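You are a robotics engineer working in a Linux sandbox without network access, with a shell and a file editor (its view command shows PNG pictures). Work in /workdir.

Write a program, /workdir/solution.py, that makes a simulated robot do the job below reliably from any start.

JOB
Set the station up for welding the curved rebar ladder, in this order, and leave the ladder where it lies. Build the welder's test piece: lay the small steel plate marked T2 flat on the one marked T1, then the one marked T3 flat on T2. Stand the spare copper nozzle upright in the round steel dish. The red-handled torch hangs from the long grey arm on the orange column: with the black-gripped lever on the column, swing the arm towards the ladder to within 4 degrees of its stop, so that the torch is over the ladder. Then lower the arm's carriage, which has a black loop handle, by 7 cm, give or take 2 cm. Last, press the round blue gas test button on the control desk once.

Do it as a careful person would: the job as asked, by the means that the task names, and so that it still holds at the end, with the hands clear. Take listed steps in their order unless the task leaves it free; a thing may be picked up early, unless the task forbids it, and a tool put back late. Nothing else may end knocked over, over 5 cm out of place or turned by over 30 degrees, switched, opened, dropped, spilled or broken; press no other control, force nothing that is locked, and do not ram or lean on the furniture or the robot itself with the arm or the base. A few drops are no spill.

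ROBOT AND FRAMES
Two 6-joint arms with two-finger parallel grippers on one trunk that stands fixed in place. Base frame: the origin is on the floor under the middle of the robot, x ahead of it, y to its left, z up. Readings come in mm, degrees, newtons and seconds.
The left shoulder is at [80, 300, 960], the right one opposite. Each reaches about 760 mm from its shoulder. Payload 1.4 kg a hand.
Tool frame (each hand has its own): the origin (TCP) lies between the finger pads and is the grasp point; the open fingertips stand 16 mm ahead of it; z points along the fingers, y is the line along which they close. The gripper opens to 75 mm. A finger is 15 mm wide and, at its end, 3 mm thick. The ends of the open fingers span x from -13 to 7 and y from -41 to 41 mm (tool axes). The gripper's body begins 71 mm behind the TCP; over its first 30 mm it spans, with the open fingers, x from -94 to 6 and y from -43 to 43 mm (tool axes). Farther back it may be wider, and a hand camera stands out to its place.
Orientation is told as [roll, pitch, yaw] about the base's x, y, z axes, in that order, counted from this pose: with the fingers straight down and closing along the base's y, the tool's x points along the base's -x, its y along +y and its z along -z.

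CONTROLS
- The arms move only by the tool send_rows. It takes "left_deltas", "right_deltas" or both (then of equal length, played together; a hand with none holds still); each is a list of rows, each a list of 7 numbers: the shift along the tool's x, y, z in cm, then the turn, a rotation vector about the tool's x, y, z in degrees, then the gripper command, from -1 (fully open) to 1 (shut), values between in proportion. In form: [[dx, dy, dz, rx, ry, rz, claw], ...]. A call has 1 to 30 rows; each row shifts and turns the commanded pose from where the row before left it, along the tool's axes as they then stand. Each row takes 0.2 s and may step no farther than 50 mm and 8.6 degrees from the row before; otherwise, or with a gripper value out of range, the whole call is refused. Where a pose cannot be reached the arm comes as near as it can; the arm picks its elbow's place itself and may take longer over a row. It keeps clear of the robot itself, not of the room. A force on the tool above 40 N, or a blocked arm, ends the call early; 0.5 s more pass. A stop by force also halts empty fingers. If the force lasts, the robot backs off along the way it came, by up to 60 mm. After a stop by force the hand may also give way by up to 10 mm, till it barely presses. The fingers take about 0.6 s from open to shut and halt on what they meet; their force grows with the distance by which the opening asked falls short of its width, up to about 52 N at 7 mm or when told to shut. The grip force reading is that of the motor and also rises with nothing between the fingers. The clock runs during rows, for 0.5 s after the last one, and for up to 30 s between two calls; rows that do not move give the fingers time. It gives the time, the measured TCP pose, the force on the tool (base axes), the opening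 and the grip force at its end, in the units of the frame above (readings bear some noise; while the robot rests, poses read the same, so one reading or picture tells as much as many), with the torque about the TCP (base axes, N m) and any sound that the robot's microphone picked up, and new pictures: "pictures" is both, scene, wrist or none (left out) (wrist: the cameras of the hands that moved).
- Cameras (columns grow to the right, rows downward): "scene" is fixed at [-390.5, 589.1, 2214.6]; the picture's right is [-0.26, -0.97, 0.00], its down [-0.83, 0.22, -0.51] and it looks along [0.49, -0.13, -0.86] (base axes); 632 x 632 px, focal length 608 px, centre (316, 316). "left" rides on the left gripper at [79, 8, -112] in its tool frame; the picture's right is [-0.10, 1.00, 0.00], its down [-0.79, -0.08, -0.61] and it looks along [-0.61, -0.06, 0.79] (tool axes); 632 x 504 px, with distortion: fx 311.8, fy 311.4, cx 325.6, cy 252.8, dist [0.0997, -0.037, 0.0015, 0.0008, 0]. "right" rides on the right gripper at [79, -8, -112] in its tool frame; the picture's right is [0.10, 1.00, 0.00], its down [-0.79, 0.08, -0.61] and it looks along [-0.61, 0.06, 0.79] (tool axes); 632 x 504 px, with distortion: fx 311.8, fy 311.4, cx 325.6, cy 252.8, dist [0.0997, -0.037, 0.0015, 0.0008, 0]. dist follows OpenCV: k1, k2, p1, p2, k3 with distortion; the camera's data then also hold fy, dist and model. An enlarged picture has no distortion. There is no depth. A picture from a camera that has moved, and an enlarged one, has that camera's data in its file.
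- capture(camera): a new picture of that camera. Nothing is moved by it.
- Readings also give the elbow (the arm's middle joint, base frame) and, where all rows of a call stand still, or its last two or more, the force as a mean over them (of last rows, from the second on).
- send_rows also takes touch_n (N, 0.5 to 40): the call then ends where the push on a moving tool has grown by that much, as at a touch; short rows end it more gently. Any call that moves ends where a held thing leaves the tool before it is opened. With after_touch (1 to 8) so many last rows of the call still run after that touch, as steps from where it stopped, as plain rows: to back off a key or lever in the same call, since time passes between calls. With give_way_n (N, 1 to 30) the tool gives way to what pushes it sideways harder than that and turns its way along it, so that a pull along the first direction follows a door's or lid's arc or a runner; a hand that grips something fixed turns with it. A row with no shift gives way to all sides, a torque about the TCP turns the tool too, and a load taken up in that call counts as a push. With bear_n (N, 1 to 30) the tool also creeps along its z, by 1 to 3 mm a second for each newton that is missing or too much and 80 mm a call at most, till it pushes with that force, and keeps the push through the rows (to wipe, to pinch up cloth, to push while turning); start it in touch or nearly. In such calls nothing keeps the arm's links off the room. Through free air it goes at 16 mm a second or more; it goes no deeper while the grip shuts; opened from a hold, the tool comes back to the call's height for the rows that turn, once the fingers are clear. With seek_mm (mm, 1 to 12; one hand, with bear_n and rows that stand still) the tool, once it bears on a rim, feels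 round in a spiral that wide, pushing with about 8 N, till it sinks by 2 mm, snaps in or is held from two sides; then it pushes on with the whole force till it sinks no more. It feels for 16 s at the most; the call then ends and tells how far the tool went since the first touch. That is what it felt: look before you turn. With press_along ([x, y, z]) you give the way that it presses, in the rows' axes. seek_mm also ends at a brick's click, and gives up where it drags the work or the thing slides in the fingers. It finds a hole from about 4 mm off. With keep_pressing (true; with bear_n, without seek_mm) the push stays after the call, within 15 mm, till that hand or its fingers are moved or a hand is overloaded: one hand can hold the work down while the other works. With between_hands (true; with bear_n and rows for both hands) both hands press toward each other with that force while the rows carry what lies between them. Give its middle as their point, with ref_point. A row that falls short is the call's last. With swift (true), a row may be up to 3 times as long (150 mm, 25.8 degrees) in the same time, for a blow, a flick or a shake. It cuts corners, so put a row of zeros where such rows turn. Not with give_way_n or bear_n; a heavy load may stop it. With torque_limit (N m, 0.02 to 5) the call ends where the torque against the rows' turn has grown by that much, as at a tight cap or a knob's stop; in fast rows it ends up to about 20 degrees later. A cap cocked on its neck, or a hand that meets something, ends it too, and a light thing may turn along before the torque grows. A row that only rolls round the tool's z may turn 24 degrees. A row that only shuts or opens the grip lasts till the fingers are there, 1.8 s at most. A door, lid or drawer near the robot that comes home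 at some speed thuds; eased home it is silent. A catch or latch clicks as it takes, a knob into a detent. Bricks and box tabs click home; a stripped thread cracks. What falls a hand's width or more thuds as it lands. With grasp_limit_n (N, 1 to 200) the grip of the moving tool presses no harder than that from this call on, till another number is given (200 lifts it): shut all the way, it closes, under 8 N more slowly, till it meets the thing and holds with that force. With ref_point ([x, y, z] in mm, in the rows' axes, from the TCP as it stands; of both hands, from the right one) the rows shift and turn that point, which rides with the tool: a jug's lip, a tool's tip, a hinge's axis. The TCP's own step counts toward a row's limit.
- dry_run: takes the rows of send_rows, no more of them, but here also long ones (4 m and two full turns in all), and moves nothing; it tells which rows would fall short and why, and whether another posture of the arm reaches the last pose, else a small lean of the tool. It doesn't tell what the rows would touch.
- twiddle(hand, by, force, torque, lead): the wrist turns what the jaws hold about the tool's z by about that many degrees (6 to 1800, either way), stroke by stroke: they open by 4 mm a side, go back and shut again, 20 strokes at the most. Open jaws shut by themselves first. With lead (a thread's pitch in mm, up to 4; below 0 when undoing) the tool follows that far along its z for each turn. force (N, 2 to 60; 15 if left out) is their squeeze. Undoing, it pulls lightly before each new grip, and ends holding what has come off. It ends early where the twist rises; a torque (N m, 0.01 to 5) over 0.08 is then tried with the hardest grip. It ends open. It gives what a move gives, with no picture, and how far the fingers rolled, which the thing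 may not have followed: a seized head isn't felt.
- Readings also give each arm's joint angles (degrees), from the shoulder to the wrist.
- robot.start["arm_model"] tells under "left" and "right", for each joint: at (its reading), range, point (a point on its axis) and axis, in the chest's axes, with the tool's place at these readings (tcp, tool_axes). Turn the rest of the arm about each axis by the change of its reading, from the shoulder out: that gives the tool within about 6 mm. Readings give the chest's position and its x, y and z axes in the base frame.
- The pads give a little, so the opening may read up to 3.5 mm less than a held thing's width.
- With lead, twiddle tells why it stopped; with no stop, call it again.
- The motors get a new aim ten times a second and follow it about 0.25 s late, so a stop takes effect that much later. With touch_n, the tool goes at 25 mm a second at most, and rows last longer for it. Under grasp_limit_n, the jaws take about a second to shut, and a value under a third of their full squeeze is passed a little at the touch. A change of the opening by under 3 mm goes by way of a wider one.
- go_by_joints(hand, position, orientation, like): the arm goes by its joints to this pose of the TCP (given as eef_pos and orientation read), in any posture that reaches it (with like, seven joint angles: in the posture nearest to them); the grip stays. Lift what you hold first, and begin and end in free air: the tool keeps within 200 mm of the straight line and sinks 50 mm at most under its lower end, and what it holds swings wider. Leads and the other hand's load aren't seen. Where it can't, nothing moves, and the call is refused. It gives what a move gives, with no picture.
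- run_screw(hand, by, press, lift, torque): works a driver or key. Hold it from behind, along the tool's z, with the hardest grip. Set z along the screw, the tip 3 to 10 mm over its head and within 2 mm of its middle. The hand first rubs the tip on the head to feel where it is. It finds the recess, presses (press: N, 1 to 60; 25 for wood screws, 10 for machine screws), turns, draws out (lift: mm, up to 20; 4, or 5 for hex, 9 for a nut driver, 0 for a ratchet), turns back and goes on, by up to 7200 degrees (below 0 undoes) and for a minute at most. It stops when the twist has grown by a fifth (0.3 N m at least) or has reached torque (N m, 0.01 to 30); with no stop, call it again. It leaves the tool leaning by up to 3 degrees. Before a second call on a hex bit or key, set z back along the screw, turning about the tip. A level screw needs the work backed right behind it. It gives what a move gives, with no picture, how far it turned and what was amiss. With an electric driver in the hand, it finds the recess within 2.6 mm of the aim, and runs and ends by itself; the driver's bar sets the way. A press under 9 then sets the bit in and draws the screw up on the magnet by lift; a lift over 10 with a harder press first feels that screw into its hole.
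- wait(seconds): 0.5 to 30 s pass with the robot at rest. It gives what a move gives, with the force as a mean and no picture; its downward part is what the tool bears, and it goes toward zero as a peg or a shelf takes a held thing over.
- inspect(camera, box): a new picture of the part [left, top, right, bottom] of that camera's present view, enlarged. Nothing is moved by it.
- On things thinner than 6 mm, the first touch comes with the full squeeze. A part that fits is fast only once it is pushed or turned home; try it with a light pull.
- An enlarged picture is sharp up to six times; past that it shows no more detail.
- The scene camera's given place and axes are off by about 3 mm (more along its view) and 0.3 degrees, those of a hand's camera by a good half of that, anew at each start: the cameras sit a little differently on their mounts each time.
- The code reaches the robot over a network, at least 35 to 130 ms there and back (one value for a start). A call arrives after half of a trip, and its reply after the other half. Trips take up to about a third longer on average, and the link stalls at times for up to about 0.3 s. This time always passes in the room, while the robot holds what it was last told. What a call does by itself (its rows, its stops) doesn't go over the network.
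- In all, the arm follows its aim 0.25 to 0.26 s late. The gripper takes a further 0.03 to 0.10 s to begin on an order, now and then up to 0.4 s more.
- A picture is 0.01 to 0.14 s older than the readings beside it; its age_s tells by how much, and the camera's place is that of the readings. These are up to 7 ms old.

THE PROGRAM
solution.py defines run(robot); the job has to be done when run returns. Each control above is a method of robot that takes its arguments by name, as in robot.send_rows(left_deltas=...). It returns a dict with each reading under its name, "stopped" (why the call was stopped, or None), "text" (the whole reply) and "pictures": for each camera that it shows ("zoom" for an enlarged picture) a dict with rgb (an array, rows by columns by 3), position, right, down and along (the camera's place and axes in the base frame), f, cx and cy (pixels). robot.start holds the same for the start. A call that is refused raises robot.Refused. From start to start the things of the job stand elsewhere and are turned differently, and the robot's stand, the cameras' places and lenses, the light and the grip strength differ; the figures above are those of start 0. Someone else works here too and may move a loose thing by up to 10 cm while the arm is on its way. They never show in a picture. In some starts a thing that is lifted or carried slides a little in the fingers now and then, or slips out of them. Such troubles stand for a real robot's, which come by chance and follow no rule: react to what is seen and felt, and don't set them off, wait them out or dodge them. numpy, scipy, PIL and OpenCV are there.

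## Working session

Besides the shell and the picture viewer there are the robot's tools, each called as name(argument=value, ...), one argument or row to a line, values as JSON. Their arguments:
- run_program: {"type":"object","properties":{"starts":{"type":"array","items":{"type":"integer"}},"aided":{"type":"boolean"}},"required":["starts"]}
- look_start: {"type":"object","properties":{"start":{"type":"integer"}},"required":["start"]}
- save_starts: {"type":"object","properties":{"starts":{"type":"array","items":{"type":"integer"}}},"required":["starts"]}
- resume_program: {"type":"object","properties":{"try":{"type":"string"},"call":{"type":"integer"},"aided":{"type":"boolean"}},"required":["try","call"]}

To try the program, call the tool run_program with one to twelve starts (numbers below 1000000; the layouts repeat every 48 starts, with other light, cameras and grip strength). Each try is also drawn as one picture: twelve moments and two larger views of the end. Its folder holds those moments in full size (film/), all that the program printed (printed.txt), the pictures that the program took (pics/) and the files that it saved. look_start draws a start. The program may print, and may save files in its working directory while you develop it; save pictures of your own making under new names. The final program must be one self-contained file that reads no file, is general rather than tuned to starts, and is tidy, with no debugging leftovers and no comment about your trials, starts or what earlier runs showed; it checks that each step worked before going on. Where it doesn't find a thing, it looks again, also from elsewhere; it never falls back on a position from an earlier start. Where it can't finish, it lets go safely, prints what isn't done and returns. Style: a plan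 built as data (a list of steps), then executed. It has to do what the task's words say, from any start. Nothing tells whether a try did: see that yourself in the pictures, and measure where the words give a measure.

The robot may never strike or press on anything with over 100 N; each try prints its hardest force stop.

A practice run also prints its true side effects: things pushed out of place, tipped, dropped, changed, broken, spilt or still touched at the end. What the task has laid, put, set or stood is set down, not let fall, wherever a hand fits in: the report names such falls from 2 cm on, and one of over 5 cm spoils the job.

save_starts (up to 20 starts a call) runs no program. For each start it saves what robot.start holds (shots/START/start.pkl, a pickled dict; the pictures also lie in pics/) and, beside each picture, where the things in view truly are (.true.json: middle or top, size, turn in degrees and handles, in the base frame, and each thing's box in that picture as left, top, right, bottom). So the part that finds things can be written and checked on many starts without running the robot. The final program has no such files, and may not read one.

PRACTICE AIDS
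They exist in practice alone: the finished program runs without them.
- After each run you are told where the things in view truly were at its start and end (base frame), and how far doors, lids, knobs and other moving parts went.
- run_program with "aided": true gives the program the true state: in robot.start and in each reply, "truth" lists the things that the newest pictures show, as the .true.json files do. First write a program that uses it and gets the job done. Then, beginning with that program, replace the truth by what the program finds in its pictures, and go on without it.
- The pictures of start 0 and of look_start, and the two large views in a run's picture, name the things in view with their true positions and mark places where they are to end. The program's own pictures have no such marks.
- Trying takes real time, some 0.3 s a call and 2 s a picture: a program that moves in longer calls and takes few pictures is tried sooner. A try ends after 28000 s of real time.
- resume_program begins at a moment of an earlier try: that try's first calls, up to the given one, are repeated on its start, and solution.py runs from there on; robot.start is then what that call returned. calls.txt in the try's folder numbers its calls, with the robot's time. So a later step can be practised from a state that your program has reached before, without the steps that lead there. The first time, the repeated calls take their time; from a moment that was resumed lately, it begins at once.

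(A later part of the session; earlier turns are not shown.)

```bash
cd /workdir; cat src/d_vision.py src/e_room.py
```

```text
# ---------------------------------------------------------------- flat tops as references

class Surface:
    """The marks on a flat top as the scene camera sees them; a hand's picture is located by them.

    What is darker than the share `shade` of the top's brightness counts as a thing lying on it.
    """

    def __init__(self, station, views, xs, ys, z, shade):
        x, y = np.meshgrid(np.arange(*xs), np.arange(*ys), indexing='ij')
        self.corner, self.shade = (xs[0], ys[0]), shade
        self.points = apply(station, np.dstack([x, y, np.full(x.shape, z)]))
        layers = [self.marks(view) for view in views]
        count = sum(bare.astype(np.float32) for _, bare in layers)
        self.image = sum(marks for marks, _ in layers) / np.maximum(count, 1)
        self.room = ndimage.distance_transform_edt(np.any([self.plain(view) for view in views], 0))

    def plain(self, view):
        """Where the view shows nothing lying on the top."""
        grey = np.exp(view.sample(view.grey, self.points)).clip(0, 255).astype(np.uint8)
        odd = (abs(np.log(grey + 1.0) - np.log(cv2.medianBlur(grey, 61) + 1.0)) > 0.2).astype(np.uint8)
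        parts, _ = ndimage.label(cv2.dilate(odd, np.ones((7, 7))))
        return view.sees(self.points) & (grey > 70) & ((parts == 0) | (np.bincount(parts.ravel())[parts] < 900))

    def bare_around(self, x, y):
        """How far the top is bare around these places of the station's frame."""
        return self.room[(x - self.corner[0]).astype(int), (y - self.corner[1]).astype(int)]

    def marks(self, view):
        """The top's fine contrast in the view, and where it is seen bare."""
        seen = view.sees(self.points)
        grey = view.sample(blur(view.rgb[..., 1:].mean(2), 0.6), self.points)
        level = np.percentile(grey[seen], 60) if seen.any() else 255
        bare = cv2.erode((seen & (grey > self.shade * level)).astype(np.uint8), np.ones((7, 7))).astype(np.float32)
        fine, coarse = (blur(np.log(grey + 5) * bare, s) / (blur(bare, s) + 1e-6) for s in (1.2, 7))
        return np.clip(fine - coarse, -0.05, 0.05) * bare, bare > 0

    def match(self, view, search):
        """Pairs of points and pixels that show the same marks and agree with each other."""
        half, pad = 22, 22 + search
        marks, bare = self.marks(view)
        image = np.pad(self.image, pad)
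        cells, moves = [], []
        for i, j in zip(*grid(np.arange(half, bare.shape[0] - half, 16), np.arange(half, bare.shape[1] - half, 16))):
            patch = np.s_[i - half:i + half, j - half:j + half]
            sight = view.eye - self.points[i, j]
            if length(sight) > 560 or sight[2] < 0.3 * length(sight) or bare[patch].mean() < 0.85:
                continue
            fit = cv2.matchTemplate(image[i:i + 2 * pad, j:j + 2 * pad], marks[patch], cv2.TM_CCOEFF_NORMED)
            a, b = np.unravel_index(fit.argmax(), fit.shape)
            if fit[a, b] > 0.45 and 0 < a < 2 * search and 0 < b < 2 * search:
                cells.append((i, j))
                moves.append((a + vertex(*fit[a - 1:a + 2, b]) - search, b + vertex(*fit[a, b - 1:b + 2]) - search))
        if len(cells) < 10:
            return None
        cells, moves = np.array(cells), np.array(moves)
        _, agree = cv2.findHomography(np.float32(cells), np.float32(cells + moves), cv2.RANSAC, 1 + search / 40)
        agree = np.zeros(len(cells), bool) if agree is None else agree.ravel() > 0
        if agree.sum() < (10 if search < 30 else 16):
            return None
        seen = self.points[tuple(cells[agree].T)]
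        steps = np.array([self.points[1, 0], self.points[0, 1]]) - self.points[0, 0]
        return seen + moves[agree] @ steps, view.project(seen)

    def locate(self, arm, view):
        """Improve the arm's calibration and the view's pose; False if the marks are not recognised."""
        doubt = arm.doubt + np.diag(PLAY ** 2)
        for searches in ([(12, 4)] if arm.calibrated else []) + [(75, 10, 4)]:
            for search in searches:
                pairs = self.match(view, search)
                if pairs is None:
                    break
                learnt = arm.learn(lambda pose: (view.project(pairs[0], pose) - pairs[1]).ravel(), doubt)
                view.pose = arm.camera_pose(learnt[0])
            if pairs is not None and np.median(length(view.project(pairs[0]) - pairs[1])) < 1.2:
                (arm.error, arm.doubt), arm.calibrated = learnt, True
                return True
            view.pose = arm.camera_pose()
        return False


def vertex(before, top, after):
    """Where between three samples their parabola peaks."""
    return np.clip(0.5 * (before - after) / np.minimum(before - 2 * top + after, -1e-9), -0.5, 0.5)


# ---------------------------------------------------------------- fitting outlines

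Fit = namedtuple('Fit', 'pose support shown')


def motions(x=0, y=0, z=0, roll=0, pitch=0, yaw=0):
    """The ways in which a thing may lie off its supposed pose, each as large as is to be expected."""
    sizes = np.array([x, y, z, roll, pitch, yaw], float)
    return np.diag(sizes)[sizes > 0]


def stretch(start, end, dark_left):
    """Samples (point, tangent, flag) along an edge; the flag tells that its left is the darker side."""
    start, end = np.array(start, float), np.array(end, float)
    count = max(int(length(end - start) / 3), 1)
    return [np.r_[start + (end - start) * (k + 0.5) / count, (end - start) / length(end - start), dark_left]
            for k in range(count)]


def fit_outline(view, outline, start, free, spans):
    """Move a thing by its `free` motions until its outline(pose, view) lies on the edges, searching `spans` mm."""
    pose, change = start, np.zeros(len(free))
    for span in spans:
        samples = np.array(outline(pose, view))
        points = apply(pose, samples[:, :3])
        shown = view.sees(points)
        if shown.sum() < 10:
            return Fit(pose, 0.0, 0.0)
        samples, pixels = samples[shown], view.project(points[shown])
        along = view.project(apply(pose, samples[:, :3] + samples[:, 3:6])) - pixels
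        right = np.c_[-along[:, 1], along[:, 0]] / (length(along)[:, None] + 1e-9)
        reach = max(span / view.grain(place_of(pose)), 2.5)
        steps = np.arange(-round(2 * reach) - 2, round(2 * reach) + 3) / 2
        across = (pixels[:, None] + steps[:, None] * right[:, None]).astype(np.float32)
        profile = cv2.remap(view.grey, across, None, cv2.INTER_LINEAR, borderMode=cv2.BORDER_REPLICATE)
        slope = np.gradient(np.exp(profile), axis=1) * 2 / np.exp(ndimage.uniform_filter1d(profile, 21, axis=1))
        slope = np.where(samples[:, 6:] > 0, slope, abs(slope))
        best = (np.tanh(slope / 0.3) * (1 - 0.5 * (steps / steps[-1]) ** 2))[:, 1:-1].argmax(1) + 1
        around = [slope[np.arange(len(best)), best + k] for k in (-1, 0, 1)]
        target, strength = steps[best] + vertex(*around) / 2, ramp(around[1], 0.006, 0.03)

        def misses(change):
            moved = apply(start @ from_vector(change @ free), samples[:, :3])
            return ((view.project(moved) - pixels) * right).sum(1) - target

        def residuals(change):
            off = misses(change) * strength / max(reach / 4, 0.7)
            return np.r_[np.sign(off) * np.sqrt(np.log1p(off * off)), 2 * change]

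        change = least_squares(residuals, change, max_nfev=15).x
        support = np.mean(strength * (abs(misses(change)) < max(1.2, 0.4 * reach)))
        pose = start @ from_vector(change @ free)
    return Fit(pose, support, shown.mean())


def best_of(fits):
    return max((fit for fit in fits if fit), key=lambda fit: fit.support, default=None)


def patch_of_table(centre, reach, z, cell):
    """A square grid of points at height z."""
    steps = np.arange(-reach, reach + cell, cell)
    x, y = np.meshgrid(centre[0] + steps, centre[1] + steps, indexing='ij')
    return np.dstack([x, y, np.full(x.shape, z)])


def search_outline(view, samples, centre, reach, z, yaws, count):
    """The best `count` poses, within reach of the centre, for a level outline at height z."""
    cell, border = 2.0, int(length(samples[:, :2]).max() / 2) + 2
    points = patch_of_table(centre, reach + border * cell, z, cell)
    steep = view.eye[2] - z > 0.27 * length(view.eye - points)
    seen = cv2.erode((view.sees(points) & steep).astype(np.uint8), np.ones((3, 3))) > 0
    image = blur(view.sample(blur(view.grey, max(0.8 / view.grain(np.r_[centre[:2], z]), 0.3)), points), 0.6)
    down, right = np.gradient(image)
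    size = len(points) - 2 * border
    best, best_yaw = np.zeros((size, size), np.float32), np.zeros((size, size))
    layers = {}
    for yaw in yaws:
        turned = turn('z', yaw)
        total = np.zeros((size, size), np.float32)
        for point, tangent in zip(apply(turned, samples[:, :3]), apply(turned, samples[:, 3:6])):
            heading = round(np.degrees(np.arctan2(tangent[1], tangent[0])) / 6) % 30
            if heading not in layers:
                c, s = np.cos(np.radians(6 * heading)), np.sin(np.radians(6 * heading))
                contrast = np.maximum(abs(s * down - c * right) - abs(c * down + s * right), 0)
                layers[heading] = np.where(seen, np.tanh(contrast / 0.05), 0.3).astype(np.float32)
            i, j = np.round(point[:2] / cell).astype(int) + border
            total += layers[heading][i:i + size, j:j + size]
        best_yaw[total > best] = yaw
        best = np.maximum(best, total)
    peaks = np.argwhere((best == ndimage.maximum_filter(best, 9)) & (best > 0.38 * len(samples)))
    peaks = sorted(peaks, key=lambda p: -best[tuple(p)])[:count]
    return [flat(*points[i + border, j + border], best_yaw[i, j]) for i, j in peaks]


# ---------------------------------------------------------------- the plates
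# A plate's frame lies in the middle of its underside, x along its length.

PLATE, BEVEL = np.array([69.8, 44.8, 10.0]), np.array([0, 0, 0.6])
PLATE_CORNERS = np.array([(x * PLATE[0] / 2, y * PLATE[1] / 2, z) for z in (0, PLATE[2])
                          for x, y in ((-1, -1), (1, -1), (1, 1), (-1, 1))])
PLATE_BODY = np.r_[np.column_stack(grid(np.linspace(-35, 35, 5), (-22.5, 0, 22.5), [0])), PLATE_CORNERS[4:]]
PROPPED = np.r_[turn('x', [-28, -14, 14, 28]), turn('y', [-18, -9, 9, 18])]
LETTER_T = [[(-29.7, 13), (-20.3, 13)], [(-25, 13), (-25, 1.4)]]
DIGITS = {
    'T1': [[(-16.5, 11), (-13, 13), (-13, 1.4)], [(-16.5, 1.4), (-9.4, 1.4)]],
    'T2': [[(-16.5, 10.6), (-15.3, 12.6), (-13, 13.1), (-10.8, 12.4), (-10, 10.3), (-11, 8), (-15.5, 3.8),
            (-16.7, 1.4), (-9.6, 1.4)]],
    'T3': [[(-16.5, 10.8), (-15, 12.7), (-13, 13.1), (-10.8, 12.4), (-10.1, 10.5), (-11.2, 8.2), (-14, 7.5),
            (-11, 6.8), (-9.8, 4.5), (-10.8, 2), (-13.2, 1.2), (-15.6, 2), (-16.8, 3.8)]],
}
Sighting = namedtuple('Sighting', 'fit mark')


def plate_outline(pose, view):
    eye = apply(inverse(pose), [view.eye])[0]
    low, high, samples = PLATE_CORNERS[:4], PLATE_CORNERS[4:], []
    outward = np.array([(0, -1, 0), (1, 0, 0), (0, 1, 0), (-1, 0, 0)])
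    facing = (outward * (eye - low)).sum(1) / length(eye) > 0.3 * view.grain(place_of(pose))
    for a, b in ((0, 1), (1, 2), (2, 3), (3, 0)):
        if facing[a]:
            samples += stretch(low[a], low[b], True) + stretch(high[b] - BEVEL, high[a] - BEVEL, True)
        else:
            samples += stretch(high[a], high[b], False)
        if facing[a] != facing[b]:
            samples += 2 * stretch(low[b], high[b], False)
    return samples


def top_outline(pose=None, view=None):
    return [sample for k in range(4) for sample in stretch(PLATE_CORNERS[4 + k], PLATE_CORNERS[4 + (k + 1) % 4], False)]


def read_mark(view, pose):
    """The mark on the plate at this pose, or None where it cannot be read."""
    x, y = np.meshgrid(np.arange(-34, -4, 0.5), np.arange(-3.5, 18, 0.5))
    sigma = np.hypot(0.8, 1.6 * view.grain(place_of(pose)))

    def drawn(strokes):
        image = np.zeros((4 * x.shape[0], 4 * x.shape[1]), np.float32)
        cv2.polylines(image, [np.int32((np.array(s) - (-34.25, -3.75)) * 8) for s in strokes], False, 1, 20)
        return blur(cv2.resize(image, x.shape[::-1], interpolation=cv2.INTER_AREA), sigma)[4:-4, 4:-4]

    readings = []
    for end in (0, 180):
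        points = apply(pose @ turn('z', end), np.dstack([x, y, np.full(x.shape, PLATE[2])]))
        if view.sees(points).mean() > 0.9:
            image = view.sample(np.log(view.rgb[..., :2].mean(2, dtype=np.float32) + 12), points)
            image = image - blur(cv2.morphologyEx(image, cv2.MORPH_OPEN, np.ones((13, 13))), 2)
            readings += [(cv2.matchTemplate(image, drawn(LETTER_T + digit), cv2.TM_CCOEFF_NORMED).max(), mark)
                         for mark, digit in DIGITS.items()]
    readings.sort(reverse=True)
    return readings[0][1] if readings and readings[0][0] > max(0.75, readings[1][0] + 0.04) else None


def find_plates(view, centre, reach, z=TABLE_Z, tilted=False):
    """The plates seen at height z within reach of the centre, lying flat or with an edge up on something."""
    top, found = np.array(top_outline()) - (0, 0, PLATE[2], 0, 0, 0, 0), []
    free = motions(20, 20, 20, 20, 20, 20) if tilted else motions(x=20, y=20, yaw=20)
    attitudes = shift(z=-PLATE[2]) @ (PROPPED if tilted else np.eye(4)[None])
    for level in search_outline(view, top[::2], centre, reach, z + PLATE[2], np.arange(0, 180, 4), 4 if tilted else 8):
        fit = best_of(fit_outline(view, outline_for('T1', pose), pose, free, (5, 3, 1.5)) for pose in level @ attitudes)
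        if fit.support > 0.5 and fit.shown > 0.55:
            mark = read_mark(view, fit.pose)
            if mark or fit.support > 0.8:
                found.append(Sighting(fit, mark))
    found.sort(key=lambda seen: -seen.fit.support - bool(seen.mark))
    return [seen for k, seen in enumerate(found) if all(apart(seen.fit.pose, f.fit.pose) > 35 for f in found[:k])]


# ---------------------------------------------------------------- the nozzle and the dish
# Their frames lie in the middle of their feet.

def ring(radius, z, count=16):
    return place_of(turn('z', np.arange(count) * 360 / count) @ shift(radius, 0, z))


NOZZLE_RADIUS, NOZZLE_HEIGHT = 12.25, 73.0
NOZZLE = np.r_[ring(NOZZLE_RADIUS, 0), ring(NOZZLE_RADIUS, 47), ring(10, NOZZLE_HEIGHT)]
NOZZLE_MIDDLE = shift(z=NOZZLE_HEIGHT / 2)
LYING = shift(z=NOZZLE_RADIUS) @ turn('y', 90) @ inverse(NOZZLE_MIDDLE)
DISH_RADIUS, DISH_HEIGHT, DISH_FLOOR, DISH_FLOOR_RADIUS = 73.5, 42.0, 14.0, 60.0


def nozzle_outline(pose, view):
    hull = cv2.convexHull(view.project(apply(pose, NOZZLE)).astype(np.float32), returnPoints=False).ravel()
    return [sample for a, b in zip(hull, np.roll(hull, -1)) for sample in stretch(NOZZLE[a], NOZZLE[b], False)]


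def dish_outline(pose=None, view=None):
    rim = ring(DISH_RADIUS, DISH_HEIGHT, 80)
    return [sample for a, b in zip(rim, np.roll(rim, -1, 0)) for sample in stretch(a, b, False)]


def dish_wall(pose, view):
    """The pieces of the dish's wall that stand between the camera and its floor."""
    rim, foot = (apply(pose, ring(radius, z, 24)) for radius, z in ((DISH_RADIUS, DISH_HEIGHT), (DISH_FLOOR_RADIUS, 0)))
    pieces = np.stack([rim, foot, np.roll(rim, 1, 0), np.roll(foot, 1, 0)], 1)
    return pieces[(pieces.mean(1) - place_of(pose))[:, :2] @ (view.eye - place_of(pose))[:2] > 0]


def copper_match(view, copper, poses):
    """For nozzle poses close to each other: how much more copper shows inside the outline than around it."""
    middle = place_of(NOZZLE_MIDDLE)
    spokes = np.array(nozzle_outline(poses[len(poses) // 2], view))[:, :3] - middle
    inside, around = (view.sample(copper, points).mean(-1) / np.maximum(view.sees(points).mean(-1), 0.5)
                      for points in (apply(poses, middle + spokes * scale) for scale in ((0.65, 0.65, 0.85), (1.5, 1.5, 1.15))))
    return inside - around


def find_nozzle(view, centre, reach, z=TABLE_Z, lying=False):
    """The nozzle standing or lying on a floor at height z within reach of the centre, or None."""
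    copper = colour_maps(view)['copper']
    height = z + (NOZZLE_RADIUS if lying else NOZZLE_HEIGHT / 2)
    attitudes = turn('z', np.arange(0, 360, 15)) @ turn('y', 90) if lying else [np.eye(4)]
    free = motions(y=20, z=20, roll=20) if lying else motions(x=20, y=20)
    points = patch_of_table(centre, reach, height, 3)
    levels = [(0, 1)] if lying else [(-26, 0.25), (-8, 0.25), (10, 0.25), (28, 0.25), (55, -0.3)]
    blobs = blur(sum(weight * view.sample(copper, points + (0, 0, up)) for up, weight in levels), 2)
    peaks = np.argwhere((blobs == ndimage.maximum_filter(blobs, 17)) & (blobs > 0.25))
    found = []
    for peak in sorted(peaks, key=lambda p: -blobs[tuple(p)])[:10]:
        places = shift(*patch_of_table(points[tuple(peak)], 36, height, 3).reshape(-1, 3).T)
        poses = [places @ attitude @ inverse(NOZZLE_MIDDLE) for attitude in attitudes]
        scores = np.array([copper_match(view, copper, some) for some in poses])
        for k in np.argsort(-scores.max(1))[:4]:
            if scores[k].max() > 0.45:
                fit = fit_outline(view, nozzle_outline, poses[k][scores[k].argmax()], free, (4, 2, 1.2))
                found.append(fit._replace(support=(fit.support + copper_match(view, copper, fit.pose[None])[0]) / 2))
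    return best_of(fit for fit in found if fit.support > 0.58 and fit.shown > 0.45)


def find_dish(view, centre, reach):
    """The dish within reach of the centre, or None."""
    rim = np.array(dish_outline()) - (0, 0, DISH_HEIGHT, 0, 0, 0, 0)
    fits = [fit_outline(view, dish_outline, pose @ shift(z=-DISH_HEIGHT), motions(x=20, y=20), (6, 5))
            for pose in search_outline(view, rim, centre, reach, TABLE_Z + DISH_HEIGHT, [0], 3)]
    return best_of(fit for fit in fits if fit.support > 0.6 and fit.shown > 0.5)


def outline_for(name, pose):
    """The outline by which a resting thing is fitted; a stacked plate shows only its top for sure."""
    stacked = pose[2, 3] > TABLE_Z + 5 and is_level(pose)
    return {'nozzle': nozzle_outline, 'dish': dish_outline}.get(name, top_outline if stacked else plate_outline)


# ---------------------------------------------------------------- what is in the way

Solid = namedtuple('Solid', 'name frame half rounding')
Boom = namedtuple('Boom', 'swing handle_z')
BOOM_AT_STOP, SWING_RANGE, HANDLE_RANGE = -17.0, (0.0, 32.0), (1158.0, 1268.0)
LEVER_Z, LEVER_GRIP, LEVER_RADIUS = 1036.0, (188.0, 284.0), 13.5
HANDLE_OUT, HANDLE_RADIUS = 191.0, 9.0


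def block(name, frame, low, high, rounding=0.0):
    """A box between two corners of a frame; rounded fully, it is a rod or a ball."""
    low, high = np.array(low, float), np.array(high, float)
    return Solid(name, inverse(frame @ shift(*(low + high) / 2)), (high - low) / 2 - rounding, rounding)


def gap(solid, points):
    beyond = abs(apply(solid.frame, points)) - solid.half
    return length(np.maximum(beyond, 0)) + np.minimum(beyond.max(-1), 0) - solid.rounding


def fixed_solids(station):
    robot, box = np.eye(4), station @ flat(249, -142, 0, -21.6)
    return [block('robot', robot, (-80, -437, 0), (177, 437, 862)),
            block('robot', robot, (-85, -35, 800), (-15, 35, 1700), 35),
            block('robot', robot, (15, 255, 800), (105, 345, 985), 45),
            block('robot', robot, (15, -345, 800), (105, -255, 985), 45),
            block('table', station, (TABLE_FRONT, TABLE_RIGHT, 0), (2000, TABLE_LEFT, TABLE_Z)),
            block('table', station, (312, -2000, 0), (2000, -250, TABLE_Z)),
            block('brush', station, (305, -640, TABLE_Z), (420, -360, 942)),
            block('jig', station, (435, -830, TABLE_Z), (620, -725, 960)),
            block('ladder', station, (585, -1800, TABLE_Z), (2000, -250, 945)),
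            block('pinch box', box, (-5, -15, 0), (380, 105, 1100)),
            block('hose', station, (150, -200, 0), (270, -60, 1070), 20),
            block('column', station, (-62, -62, 0), (62, 62, 1600), 55),
            block('desk', station, (-674, -284, 0), (-110, -72, DESK_Z)),
            block('knobs', station, (-560, -172, DESK_Z), (-135, -116, 958)),
            block('panel', station, (-674, -105, DESK_Z), (-288, -60, 1065)),
            block('stop', station, (-650, -258, DESK_Z), (-590, -198, 980))]


def boom_frame(station, swing, z=0.0):
    """The frame that turns with the torch arm: x along it, the lever and the handle towards -y."""
    return station @ flat(0, 0, z, BOOM_AT_STOP + swing)


def boom_solids(station, swing, handle_z):
    hub, carriage = boom_frame(station, swing, LEVER_Z), boom_frame(station, swing, handle_z)
    return [block('lever', hub, (-14, -LEVER_GRIP[1], -14), (14, 0, 14), 14),
            block('handle', carriage, (-73, -HANDLE_OUT - 9, -9), (73, -130, 9), 9),
            block('boom', carriage, (-330, -139, -46), (1400, -50, 42)),
            block('feeder', carriage, (-340, -162, 66), (0, 0, 260))]


# ---------------------------------------------------------------- finding a way

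class Surroundings:
    """The solids around one arm, and ways between them."""

    def __init__(self, arm, solids, load=()):
        self.arm, self.solids, self.load = arm, solids, np.reshape(load, (-1, 3))

    def clearance(self, q, opening=None, touching=()):
        """Distance from the arm and its load to the nearest solid; the fingers may meet those named."""
        if len(q) > 1000:
            return np.concatenate([self.clearance(q[i:i + 1000], opening, touching) for i in range(0, len(q), 1000)])
        centres, radii = self.arm.spheres(np.nan_to_num(q), self.arm.opening if opening is None else opening, self.load)
        low, high = centres.reshape(-1, 3).min(0), centres.reshape(-1, 3).max(0)
        nearest = np.full(q.shape[:-1], 100.0)
        for solid in self.solids:
            if gap(solid, [(low + high) / 2])[0] < length(high - low) / 2 + 150:
                gaps = gap(solid, centres) - radii
                if solid.name in touching:
                    gaps = np.where(radii > 0, gaps, 14 + 8 * gaps)
                nearest = np.minimum(nearest, gaps.min(-1))
        return np.where(self.arm.slack(q) >= 0, nearest, -100)

    def leg(self, start, end):
        """Joint angles along one leg: by the joints, or in a straight line when carrying."""
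        if len(self.load):
            return self.arm.joints_for(np.array(between(*self.arm.true_links(np.array([start, end]))[-1], 15)))
        return line(start, end, int(abs(end - start).max() / 2.5) + 2)[1:]

    def stations(self, q):
        """Postures near q, higher up or closer in, that a way may pass through."""
        pose = self.arm.true_links(q)[-1]
        inward = place_of(self.arm.base) - place_of(pose)
        inward = inward[:2] / length(inward[:2])
        ups, ins = grid((0, 30, 65) if len(self.load) else (0, 70, 150), (0, 70, 160))
        near = self.arm.joints_for(shift(inward[0] * ins, inward[1] * ins, ups)[1:] @ pose)
        return near if len(self.load) else np.r_[near, [np.r_[q[0], posture] for posture in FOLDED]]

    def route(self, goal, room):
        """Joint aims to the goal that keep `room` mm clear where they can."""
        if self.arm.slack(goal) < 0:
            raise Trouble(f'the {self.arm.side} hand cannot reach its goal')
        start = np.clip(self.arm.aim, JOINT_LOW + 0.01, JOINT_HIGH - 0.01)
        least = min(room / 2, self.clearance(np.array([start, goal])).min() - 1)

        def cost(a, b):
            way = self.leg(a, b)
            clear = self.clearance(way)
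            if clear.min() < least:
                return np.inf
            places = place_of(self.arm.true_links(np.r_[[a], way])[-1])
            height = np.maximum(places[1:, 2] - places[0, 2].clip(max=TABLE_Z + 50), 0) if len(self.load) else 0
            steps = length(np.diff(places, axis=0)) + 2 * abs(b - a).max() / len(way)
            return 30 + (steps * (1 + height / 25 + 8 * np.maximum(1 - clear / room, 0))).sum()

        if self.clearance(self.leg(start, goal)).min() >= min(room, least + 1):
            return self.leg(start, goal)
        nodes = np.r_[self.stations(start), self.stations(goal)]
        nodes = np.r_[[start, goal], nodes[self.clearance(nodes) > least]]
        total, before, done = np.r_[0, np.full(len(nodes) - 1, np.inf)], {}, np.zeros(len(nodes), bool)
        while not done[1]:
            here = np.where(done, np.inf, total).argmin()
            if done[here] or np.isinf(total[here]):
                raise Trouble(f'there is no clear way for the {self.arm.side} arm')
            done[here] = True
            for there in np.flatnonzero(~done & (total > total[here] + 30) & (total[1] > total[here] + 30)):
                through = total[here] + cost(nodes[here], nodes[there])
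                if through < total[there]:
                    total[there], before[there] = through, here
        legs, here = [], 1
        while here:
            legs.insert(0, self.leg(nodes[before[here]], nodes[here]))
            here = before[here]
        return np.concatenate(legs)
```

```bash
cd /workdir; cat src/f_cell.py src/g_planning.py
```

```text
# ---------------------------------------------------------------- the robot at the station

PLATES = ('T1', 'T2', 'T3')
Load = namedtuple('Load', 'arm name held opening')
Pointing = namedtuple('Pointing', 'pose yaw lean roll distance')
THINGS = PLATES + ('nozzle', 'dish')
TILES = [(x, y, TABLE_Z) for x in (160, 410) for y in (-1340, -1110, -880, -650, -420)]
DESK_TILES = [(x, -200, DESK_Z) for x in (-250, -530)]


def solid_of(name, pose):
    if name == 'dish':
        return [block(name, pose @ turn('z', yaw), (61, -19, 0), (72, 19, DISH_HEIGHT)) for yaw in range(0, 360, 30)] + \
            [block('table', pose, (-48, -48, 0), (48, 48, DISH_FLOOR))]
    corners = NOZZLE if name == 'nozzle' else PLATE_CORNERS
    return [block(name, pose, corners.min(0), corners.max(0))]


def pointing_at(arm, point, leans, rolls=(0,), distances=(0,)):
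    """Hand poses whose fingers point at the point; yaw counts from straight out."""
    outward = point[:2] - place_of(arm.base)[:2]
    yaw, lean, roll, distance = grid((-60, -40, -20, 0, 20, 40, 60), leans, rolls, distances)
    heading = np.degrees(np.arctan2(outward[1], outward[0])) + yaw
    poses = shift(*point) @ turn('z', heading) @ turn('y', 180 - lean) @ flat(0, 0, -distance, roll)
    return Pointing(poses, yaw, lean, roll, distance)


class Cell:
    """What is known of the station and the things on it, and how the arms look and move there."""

    def __init__(self, robot):
        self.robot, self.arms = robot, [Arm(robot, 'left'), Arm(robot, 'right')]
        self.scene = View(robot.start['pictures']['scene'])
        self.station = self.table = self.desk = None
        self.places, self.hints, self.parked = {}, [], set()
        self.unseen, self.handled, self.dropped = set(), set(), set()
        self.load = self.boom = self.handle_start = None
        self.handle_unseen = self.pressed = False

    def under(self, name, pose):
        """The plates that would bear the thing in this pose."""
        return [other for other, place in self.places.items() if other in PLATES and other != name
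                and place[2, 3] < pose[2, 3] - 5 and (abs(place_of(inverse(place) @ pose)[:2]) < PLATE[:2] / 2 + 4).all()]

    def floor_under(self, name, pose):
        return max((self.level_of(other) + PLATE[2] for other in self.under(name, pose)), default=TABLE_Z)

    def level_of(self, name):
        return TABLE_Z + PLATE[2] * round((self.places[name][2, 3] - TABLE_Z) / PLATE[2])

    def rests_on(self, name, base):
        """Whether the thing was last seen, or last put, upright and well within the base."""
        if name not in self.places or base not in self.places:
            return False
        on_base = inverse(self.places[base]) @ self.places[name]
        floor, leeway = (DISH_FLOOR, DISH_FLOOR_RADIUS - NOZZLE_RADIUS) if base == 'dish' else (PLATE[2], PLATE[:2] * 0.3)
        return abs(on_base[2, 3] - floor) < 4 and length(on_base[:2, 3] / leeway) < 1 and on_base[2, 2] > 0.99

    def on_top_of(self, name):
        return [other for other in PLATES if other in self.places and name in self.under(other, self.places[other])]

    def load_points(self, arm):
        """Points that outline what the hand holds, in the tool frame."""
        if not self.load or self.load.arm is not arm:
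            return np.zeros((0, 3))
        return apply(self.load.held, NOZZLE[::2] if self.load.name == 'nozzle' else PLATE_BODY)

    # ---- moving

    def surroundings(self, arm, without=(), load=(), alone=False, boom=None):
        """What the arm has to keep clear of; `alone` leaves the other arm out."""
        boom = boom or self.boom
        booms = [boom] if boom else zip(*grid(np.linspace(*SWING_RANGE, 3), HANDLE_RANGE))
        solids = fixed_solids(self.station) + [solid for boom in booms for solid in boom_solids(self.station, *boom)]
        solids += [solid for name, pose in self.places.items() for solid in solid_of(name, pose)]
        for other in self.arms:
            if other is not arm and not alone:
                centres, radii = other.spheres(other.joints, other.opening)
                solids += [block('arm', shift(*c), [-r] * 3, [r] * 3, r) for c, r in zip(centres, radii + 15) if r > 25]
        return Surroundings(arm, [solid for solid in solids if solid.name not in without], load)

    def go(self, arm, goal):
        """Take the arm to these joint angles through free air."""
        load = self.load_points(arm)
        around = self.surroundings(arm, [self.load.name] if len(load) else (), load)
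        way = around.route(goal, 25 if arm.calibrated else 60)
        self.parked.discard(arm)
        arm.send(way, 45)
        lag = to_vector(inverse(arm.aimed_pose()) @ arm.true_pose())
        if length(lag[:3]) > 45 or length(lag[3:]) > 10:
            arm.restart()
            raise Trouble(f'the {arm.side} arm fell short of its aim')

    def park(self, arm):
        """Fold the arm where it is clear of everything and hides least from the scene camera."""
        if arm in self.parked:
            return
        points = apply(self.station, np.column_stack(grid(np.arange(60, 460, 60), np.arange(-1420, -500, 60), 900)))
        q = np.array([np.r_[azimuth, posture] for azimuth in range(-120, 21, 10) for posture in FOLDED])
        centres, radii = arm.spheres(q, arm.opening)
        sights = (points - self.scene.eye) / length(points - self.scene.eye)[:, None]
        offsets = centres[:, radii > 25] - self.scene.eye
        aside = length(offsets)[..., None] ** 2 - (offsets @ sights.T) ** 2
        hidden = (aside < (radii[radii > 25, None] + 30) ** 2).any(1).mean(1)
        cramped = np.maximum(90 - self.surroundings(arm, without=['robot']).clearance(q), 0)
        self.go(arm, q[np.argmin(400 * hidden + cramped + abs(q[:, 0] + 40) / 15)])
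        self.parked.add(arm)

    # ---- looking

    def enlarged(self, centre, reach):
        """The scene camera's enlarged picture of a place, or None if it lies out of its view."""
        pixel, half = self.scene.project([centre])[0], reach / self.scene.grain(centre)
        size = self.scene.rgb.shape[0]
        if (pixel < -half / 2).any() or (pixel > size + half / 2).any():
            return None
        corner = np.clip(pixel - half, 0, size - 2 * half)
        box = [int(value) for value in np.r_[corner, corner + 2 * half]]
        return View(self.robot.inspect(camera='scene', box=box)['pictures']['zoom'])

    def view(self, arm):
        """A picture from the hand's camera, located by the marks on the table or on the desk."""
        view = arm.view()
        bare = self.beside_load(arm, view)
        view.located = self.table.locate(arm, bare) or self.desk.locate(arm, bare)
        view.pose = bare.pose
        return view

    def beside_load(self, arm, view):
        points = apply(arm.true_pose(), self.load_points(arm))
        return view.without([points] if len(points) else [], 6)

    def views_of(self, arm, point, slant=42, near=140):
        """Pictures of a place from the hand's camera, each from another side, seen about `slant` off the vertical."""
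        aims = pointing_at(arm, point, range(5, 120, 10), (-100, -65, 0, 65, 100), range(90, 420, 30))
        sights = place_of(aims.pose @ arm.mount) - point
        slants = np.degrees(np.arccos(sights[:, 2] / length(sights)))
        self.make_room_for(arm)
        for side, more_slant, farther in ((0, 0, 0), (40, 10, 50), (-40, -10, 90)):
            cost = (abs(aims.distance - near - farther) + 4 * abs(slants - slant - more_slant)
                    + 1.5 * abs(aims.yaw - side) + abs(aims.roll) / 2)
            q = arm.joints_for(aims.pose[np.argsort(cost)])
            q = q[arm.slack(q) > 5][:600]
            usable = q[self.surroundings(arm).clearance(q) > (35 if arm.calibrated else 70)] if len(q) else q
            if len(usable):
                self.go(arm, usable[0])
                yield self.view(arm)

    def sightings(self, view, names, centre, reach):
        """Fits of the named things that the view shows on the table near the centre."""
        found = self.spot_plates(view, names, centre, reach) if set(names) & set(PLATES) else {}
        if 'dish' in names:
            found['dish'] = find_dish(view, centre, reach)
        if 'nozzle' in names:
            found['nozzle'] = self.spot_nozzle(view, centre, reach)
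        return {name: fit for name, fit in found.items() if name in names and fit and self.on_table(fit.pose)}

    def on_table(self, pose):
        x, y, _ = place_of(inverse(self.station) @ pose)
        return TABLE_FRONT < x < TABLE_BACK and TABLE_RIGHT < y < TABLE_LEFT

    def spot_plates(self, view, names, centre, reach):
        """The plates on the table or on each other; one that has been dropped may lie propped up."""
        found = {}
        top = max((self.level_of(name) + PLATE[2] * bool(self.unseen) for name in PLATES
                   if name in self.places and apart(self.places[name], shift(*centre)) < 1.5 * reach), default=TABLE_Z)
        for z in np.arange(TABLE_Z, top + 1, PLATE[2])[:3]:
            for fit, mark in find_plates(view, centre, reach, z):
                if not mark:
                    self.hints.append(place_of(fit.pose))
                elif z == self.floor_under(mark, fit.pose):
                    found[mark] = fit
        if self.dropped & set(names):
            for fit, mark in find_plates(view, centre, reach, TABLE_Z + 8, tilted=True):
                lowest = apply(fit.pose, PLATE_CORNERS)[:, 2].min() - TABLE_Z
                if (mark in self.dropped and not is_level(fit.pose) and abs(lowest) < 6
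                        and fit.support > (found[mark].support + 0.1 if mark in found else 0.6)):
                    found[mark] = fit._replace(pose=shift(*(view.eye - place_of(fit.pose)) * lowest / (TABLE_Z - view.eye[2])) @ fit.pose)
        return found

    def spot_nozzle(self, view, centre, reach):
        """The nozzle on the table or, once it has been handled, in the dish; it may then be lying."""
        dish, handled, fits = self.places.get('dish'), 'nozzle' in self.handled, []
        searches = [(centre, reach, TABLE_Z)]
        if dish is not None and handled and apart(dish, shift(*centre)) < reach + DISH_RADIUS:
            view = view.without(dish_wall(dish, view), 3)
            searches.append((place_of(dish), 30, TABLE_Z + DISH_FLOOR))
        for (centre, reach, z), lying in itertools.product(searches, {False, handled}):
            fit = find_nozzle(view, centre, reach, z, lying)
            if fit:
                axis = apply(fit.pose, line((0, 0, 0), (0, 0, NOZZLE_HEIGHT), 5))
                out = np.array(np.inf) if dish is None else apart(shift(*axis.T), dish)
                if out.max() < DISH_FLOOR_RADIUS + 6 if z > TABLE_Z else out.min() > DISH_FLOOR_RADIUS:
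                    fits.append(fit._replace(support=fit.support - 0.05 * lying))
        return best_of(fits)

    def take_note(self, names, *looks):
        """Note the best sighting of each thing in these (view, centre, reach); returns the names seen."""
        found = [self.sightings(view, names, centre, reach) for view, centre, reach in looks]
        seen = set().union(*found)
        self.places.update({name: best_of(fits.get(name) for fits in found).pose for name in seen})
        self.unseen -= seen
        return seen

    def survey(self, names=THINGS):
        """Clear the scene camera's view and note where it shows the things."""
        for arm in self.arms:
            self.park(arm)
        looks = self.scene_looks(TILES)
        if self.table is None:
            views, desk_views = ([view for view, *_ in some] for some in (looks, self.scene_looks(DESK_TILES)))
            self.table = Surface(self.station, views, (TABLE_FRONT, TABLE_BACK), (TABLE_RIGHT, TABLE_LEFT), TABLE_Z, 0.55)
            self.desk = Surface(self.station, desk_views, DESK_X, DESK_Y, DESK_Z, 0)
        return self.take_note(names, *looks)

    def scene_looks(self, tiles):
        views = [(self.enlarged(centre, 230), centre, 150) for centre in apply(self.station, tiles)]
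        return [look for look in views if look[0]]

    def leads(self, name):
        """Places worth a close look for the thing, the likeliest first."""
        if name in self.places:
            yield place_of(self.places[name])
        if name in self.survey([name]):
            yield place_of(self.places[name])
        self.places.pop(name, None)
        known = [place_of(pose) for pose in self.places.values()]
        for hint in list(self.hints) * (name in PLATES):
            if all(length(hint - place) > 40 for place in known):
                known.append(hint)
                yield hint
        yield from apply(self.station, TILES)

    def find(self, name, arm=None):
        """Place the thing by a close look with a hand's camera; returns the arm that saw it."""
        if self.on_top_of(name):
            self.unseen.discard(name)
            return arm
        for point in self.leads(name):
            looker = self.arm_near(point, arm)
            for view in itertools.islice(self.views_of(looker, point), 2):
                if name in self.take_note([name], (view, point, 150)):
                    return looker
        raise Trouble(f'{name} is nowhere to be seen')

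    def arm_near(self, point, favourite=None):
        return min(self.arms, key=lambda arm: length(point - place_of(arm.base)) - 250 * (arm is favourite))

    def make_room_for(self, arm):
        for other in self.arms:
            if other is not arm:
                self.park(other)

    def find_station(self):
        self.station = find_station([self.scene])
        if self.station is None:
            raise Trouble('the station is not recognised')


# ---------------------------------------------------------------- choosing how to move a thing

Grips = namedtuple('Grips', 'tool opening cost')
Move = namedtuple('Move', 'cost arm turned tool opening spot')
TIP_GAP = 1.5


def plate_grips():
    """Ways to pinch a plate by its sides or by its ends: the tool in the plate's frame."""
    opening, lean, back = grid((56, 66, FULL_OPENING), (-25, -10, 5, 20, 28, 35, 40, 44, 48, 51, 53.5, 57, 62, 68),
                               (0, 7, 14, 20, 25))
    by_ends = opening > PLATE[0]
    keep = ~by_ends | (back < 20)
    ahead = np.interp(lean, (-25, 0, 45, 68), (-9, -6, 2, 9))
    tool = turn('z', 90 * by_ends) @ shift(ahead - back, 0, TIP_GAP) @ tool_pose(0, lean)
    cost = abs(lean - 20) / 10 + np.maximum(lean - 51, 0) / 3 + back ** 2 / 50 + 6 * by_ends + 2 * (opening < 60)
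    return Grips(tool[keep], opening[keep], cost[keep])


def nozzle_grips():
    """Ways to pinch the nozzle: from above as it stands, and across as it lies."""
    lean, height = grid((-20, 0, 15, 30, 40, 48, 55, 60, 65, 70), (27, 38, 48))
    above = Grips(shift(np.interp(lean, (-20, 0, 50, 70), (-10, -7, 4, 9)), 0, height) @ tool_pose(0, lean),
                  np.full(len(lean), 60), abs(lean - 30) / 10 + (height - 27) ** 2 / 50)
    lean, height = grid((-110, -90, -70, -55, -40, 65, 70, 78, 90, 105, 120, 140), (36, 47))
    across = Grips(shift(z=height) @ turn('y', 180 - lean) @ shift(z=7) @ inverse(SHUT_TIP),
                   np.full(len(lean), 42), 10 + height / 10)
    return Grips(*map(np.concatenate, zip(above, across)))


def hovering(name, tool, laden):
    """Where the hand waits before it closes in on this pose, or after it leaves it."""
    up, back = [(26, 16), (26, 6), (30, 45), (45, 12)][2 * (name == 'nozzle') + laden]
    return shift(z=up) @ tool @ shift(z=-back)


def effort(cell, arm, name, poses, grips):
    """The cost of holding the thing at each pose (rows) by each grip (columns); infinite where it cannot be done."""
    tools = poses[:, None] @ grips.tool
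    q = arm.joints_for(np.stack([tools, hovering(name, tools, False), hovering(name, tools, True)], 2))
    slack = arm.slack(q).min(-1)
    around = cell.surroundings(arm, without=[name], alone=True)
    touching = ['table'] + cell.under(name, poses[0])
    cost = np.maximum(11 - slack, 0) / 2 + np.nan_to_num(abs(q[..., 0, 4] - 90)) / 20
    clear = np.zeros(slack.shape)
    for opening in np.unique(grips.opening):
        some = (slack > 1) & (grips.opening == opening)
        if some.any():
            clear[some] = around.clearance(q[some][:, :2], opening, touching).min(-1)
    return np.where(clear > 3, cost + np.maximum(14 - clear, 0) / 2, np.inf)


def goals_on(cell, base):
    """Poses in which a thing may be set on the base, and how far each is from the best."""
    pose = cell.places[base]
    if base == 'dish':
        radius, heading, yaw = grid((0, 15, 30), range(0, 360, 45), range(0, 360, 10))
        keep = (radius > 0) | (heading == 0)
        goals = shift(*place_of(pose)) @ turn('z', heading) @ flat(radius, 0, DISH_FLOOR, yaw - heading)
        return goals[keep], radius[keep] ** 2 / 100
    x, y, yaw = np.array([(x, y, yaw) for x, y in ((0, 0), (6, 0), (-6, 0), (0, 5), (0, -5))
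                          for yaw in range(0, 360, 10)]).T
    return pose @ flat(x, y, PLATE[2], yaw), abs(wrap(yaw, 180)) ** 0.5 + np.hypot(x, y)


def free_spots(cell, name):
    """Places on the bare table where the thing may be put down for a while."""
    x, y = grid(np.arange(TABLE_FRONT + 38, 400, 20), np.arange(TABLE_RIGHT + 60, TABLE_LEFT - 60, 20))
    points = apply(cell.station, np.c_[x, y, np.full(len(x), TABLE_Z)])
    solids = cell.surroundings(None, without=[name, 'table'], alone=True).solids
    room = np.min([gap(solid, points + (0, 0, 5)) for solid in solids], 0)
    for other in set(cell.places) - {name}:
        room = np.minimum(room, apart(shift(*points.T), cell.places[other]) - (170 if other in cell.unseen else 0))
    return shift(*points[(room > 58) & (cell.table.bare_around(x, y) > 48)].T)


def goals_aside(cell, name, near, attitude=np.eye(4)):
    """Poses on free spots near a pose, and how far out of the way each is."""
    spots = free_spots(cell, name)
    remote = apart(spots, near) / 25 + np.min([apart(spots, arm.base) for arm in cell.arms], 0) / 25
    chosen = np.argsort(remote)[:60:3]
    goals = spots[chosen, None] @ turn('z', np.arange(0, 360, 15)) @ attitude
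    return goals.reshape(-1, 4, 4), np.repeat(remote[chosen] - remote.min(initial=np.inf), 24)


def plan_move(cell, name, goals, flaws):
    """The next move that brings the thing to one of the goals, or first to a free spot; None if there is none."""
    pose, grips = cell.places[name], nozzle_grips() if name == 'nozzle' else plate_grips()
    alike = pose @ turn('z', np.arange(0, 360, 10 if name == 'nozzle' else 180))
    taking, turned, laying, moves = {}, {}, {}, []

    def move(cost, arm, k, spot):
        return Move(cost, arm, inverse(pose) @ turned[arm][k], grips.tool[k], grips.opening[k], spot)

    for arm in cell.arms if len(goals) else ():
        costs = grips.cost + effort(cell, arm, name, alike, grips)
        taking[arm], turned[arm] = costs.min(0), alike[costs.argmin(0)]
        laying[arm] = (flaws[:, None] + effort(cell, arm, name, goals, grips)).min(0)
        moves.append(move((taking[arm] + laying[arm]).min(), arm, (taking[arm] + laying[arm]).argmin(), None))
    if moves and min(move.cost for move in moves) > 28:
        spots = free_spots(cell, name)
        detours = (apart(spots, pose) + apart(spots, goals[0])) / 100
        attitudes = [np.eye(4)] + [LYING, LYING @ turn('z', 180)] * (name == 'nozzle' and not is_level(pose))
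        for first, second, attitude in itertools.product(cell.arms, cell.arms, attitudes):
            if np.isinf(taking[first]).all() or np.isinf(laying[second]).all():
                continue
            far = np.maximum(apart(spots, first.base), apart(spots, second.base))
            for i in np.argsort(detours + np.maximum(far - 560, 0) / 15)[:24:3]:
                poses = spots[i] @ turn('z', np.arange(0, 360, 15)) @ attitude
                onward = onward_effort(cell, second, name, poses, grips._replace(cost=grips.cost + laying[second]))
                costs = 20 + detours[i] + taking[first] + effort(cell, first, name, poses, grips) + onward[:, None]
                j, k = np.unravel_index(costs.argmin(), costs.shape)
                moves.append(move(costs[j, k], first, k, poses[j]))
    return min((move for move in moves if np.isfinite(move.cost)), key=lambda move: move.cost, default=None)


def onward_effort(cell, arm, name, poses, grips):
    """For poses turned all round on one spot: the least cost of taking the thing up again."""
    def least(some):
        return (grips.cost + effort(cell, arm, name, some, grips)).min(1)

    costs = least(poses)
    if not is_level(poses[0]):
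        return np.minimum(costs, least(poses @ turn('z', 180)))
    return np.full(len(poses), costs.min()) if name == 'nozzle' else np.minimum(costs, np.roll(costs, len(poses) // 2))


def best_goal(cell, goals, flaws):
    """The pose for the load that suits the present hold best: a goal, at worst slightly tilted."""
    arm, name, held, opening = cell.load
    tilts = np.array([0, -4, 4, -8, 8])
    tools = inverse(held) @ shift(z=10) @ turn('y', tilts) @ shift(z=-10)
    sunk = np.minimum(apply(tools, finger_points(1, opening))[..., 2].min(1) - TIP_GAP, 0) * (name in PLATES)
    grips = Grips(shift(z=-sunk) @ tools, np.full(len(tilts), opening), 0)
    costs = flaws[:, None] + 2 * abs(tilts) + effort(cell, arm, name, goals, grips) if len(goals) else np.inf
    if np.isinf(costs).all():
        raise Trouble(f'{name} cannot be set down as it is held')
    i, k = np.unravel_index(costs.argmin(), costs.shape)
    return goals[i] @ tools[k] @ held


def plan_drag(cell, name):
    """How to slide a plate that cannot be pinched to a free spot: the arm, the pressing hand's pose and the way."""
    pose, spots, drags = cell.places[name], free_spots(cell, name), []
    solids = cell.surroundings(None, without=[name, 'table'], alone=True).solids
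    for arm in cell.arms:
        inward = (place_of(arm.base) - place_of(pose)) * (1, 1, 0)
        top = place_of(pose) + (0, 0, PLATE[2]) + 8 * inward / length(inward)
        aims = pointing_at(arm, top, range(20, 71, 5), range(-90, 91, 30))
        tools = aims.pose @ inverse(SHUT_TIP)
        tools = shift(z=top[2] - apply(tools, np.r_[finger_points(-1, 0), finger_points(1, 0)])[..., 2].min(1)) @ tools
        around = cell.surroundings(arm, without=[name], alone=True)
        remote = 2 * np.maximum(apart(spots, arm.base), 570) + apart(spots, pose)
        for i in np.argsort(remote)[:12]:
            way = (place_of(spots[i]) - place_of(pose)) * (1, 1, 0)
            swept = apply(shift(*line((0, 0, 3), way + (0, 0, 3), 12).T) @ pose, PLATE_BODY)
            room = np.min([gap(solid, swept).min(1) for solid in solids], 0)
            if length(way) > 25 and room.min() >= min(room[0] - 1, 8):
                q = arm.joints_for(shift(*np.array([(0, 0, 25), (0, 0, 0), way]).T)[:, None] @ tools)
                clear, slack = around.clearance(q, 0, ['table']).min(0), arm.slack(q).min(0)
                costs = remote[i] / 10 - np.minimum(clear, 14) - np.minimum(slack, 10) + aims.lean / 10 + abs(aims.roll) / 30
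                costs = np.where((clear > 4) & (slack > 1), costs, np.inf)
                drags.append((costs.min(), arm, tools[costs.argmin()], way))
    best = min(drags, key=lambda drag: drag[0], default=[np.inf])
    if np.isinf(best[0]):
        raise Trouble(f'{name} is out of reach')
    return best[1:]
```

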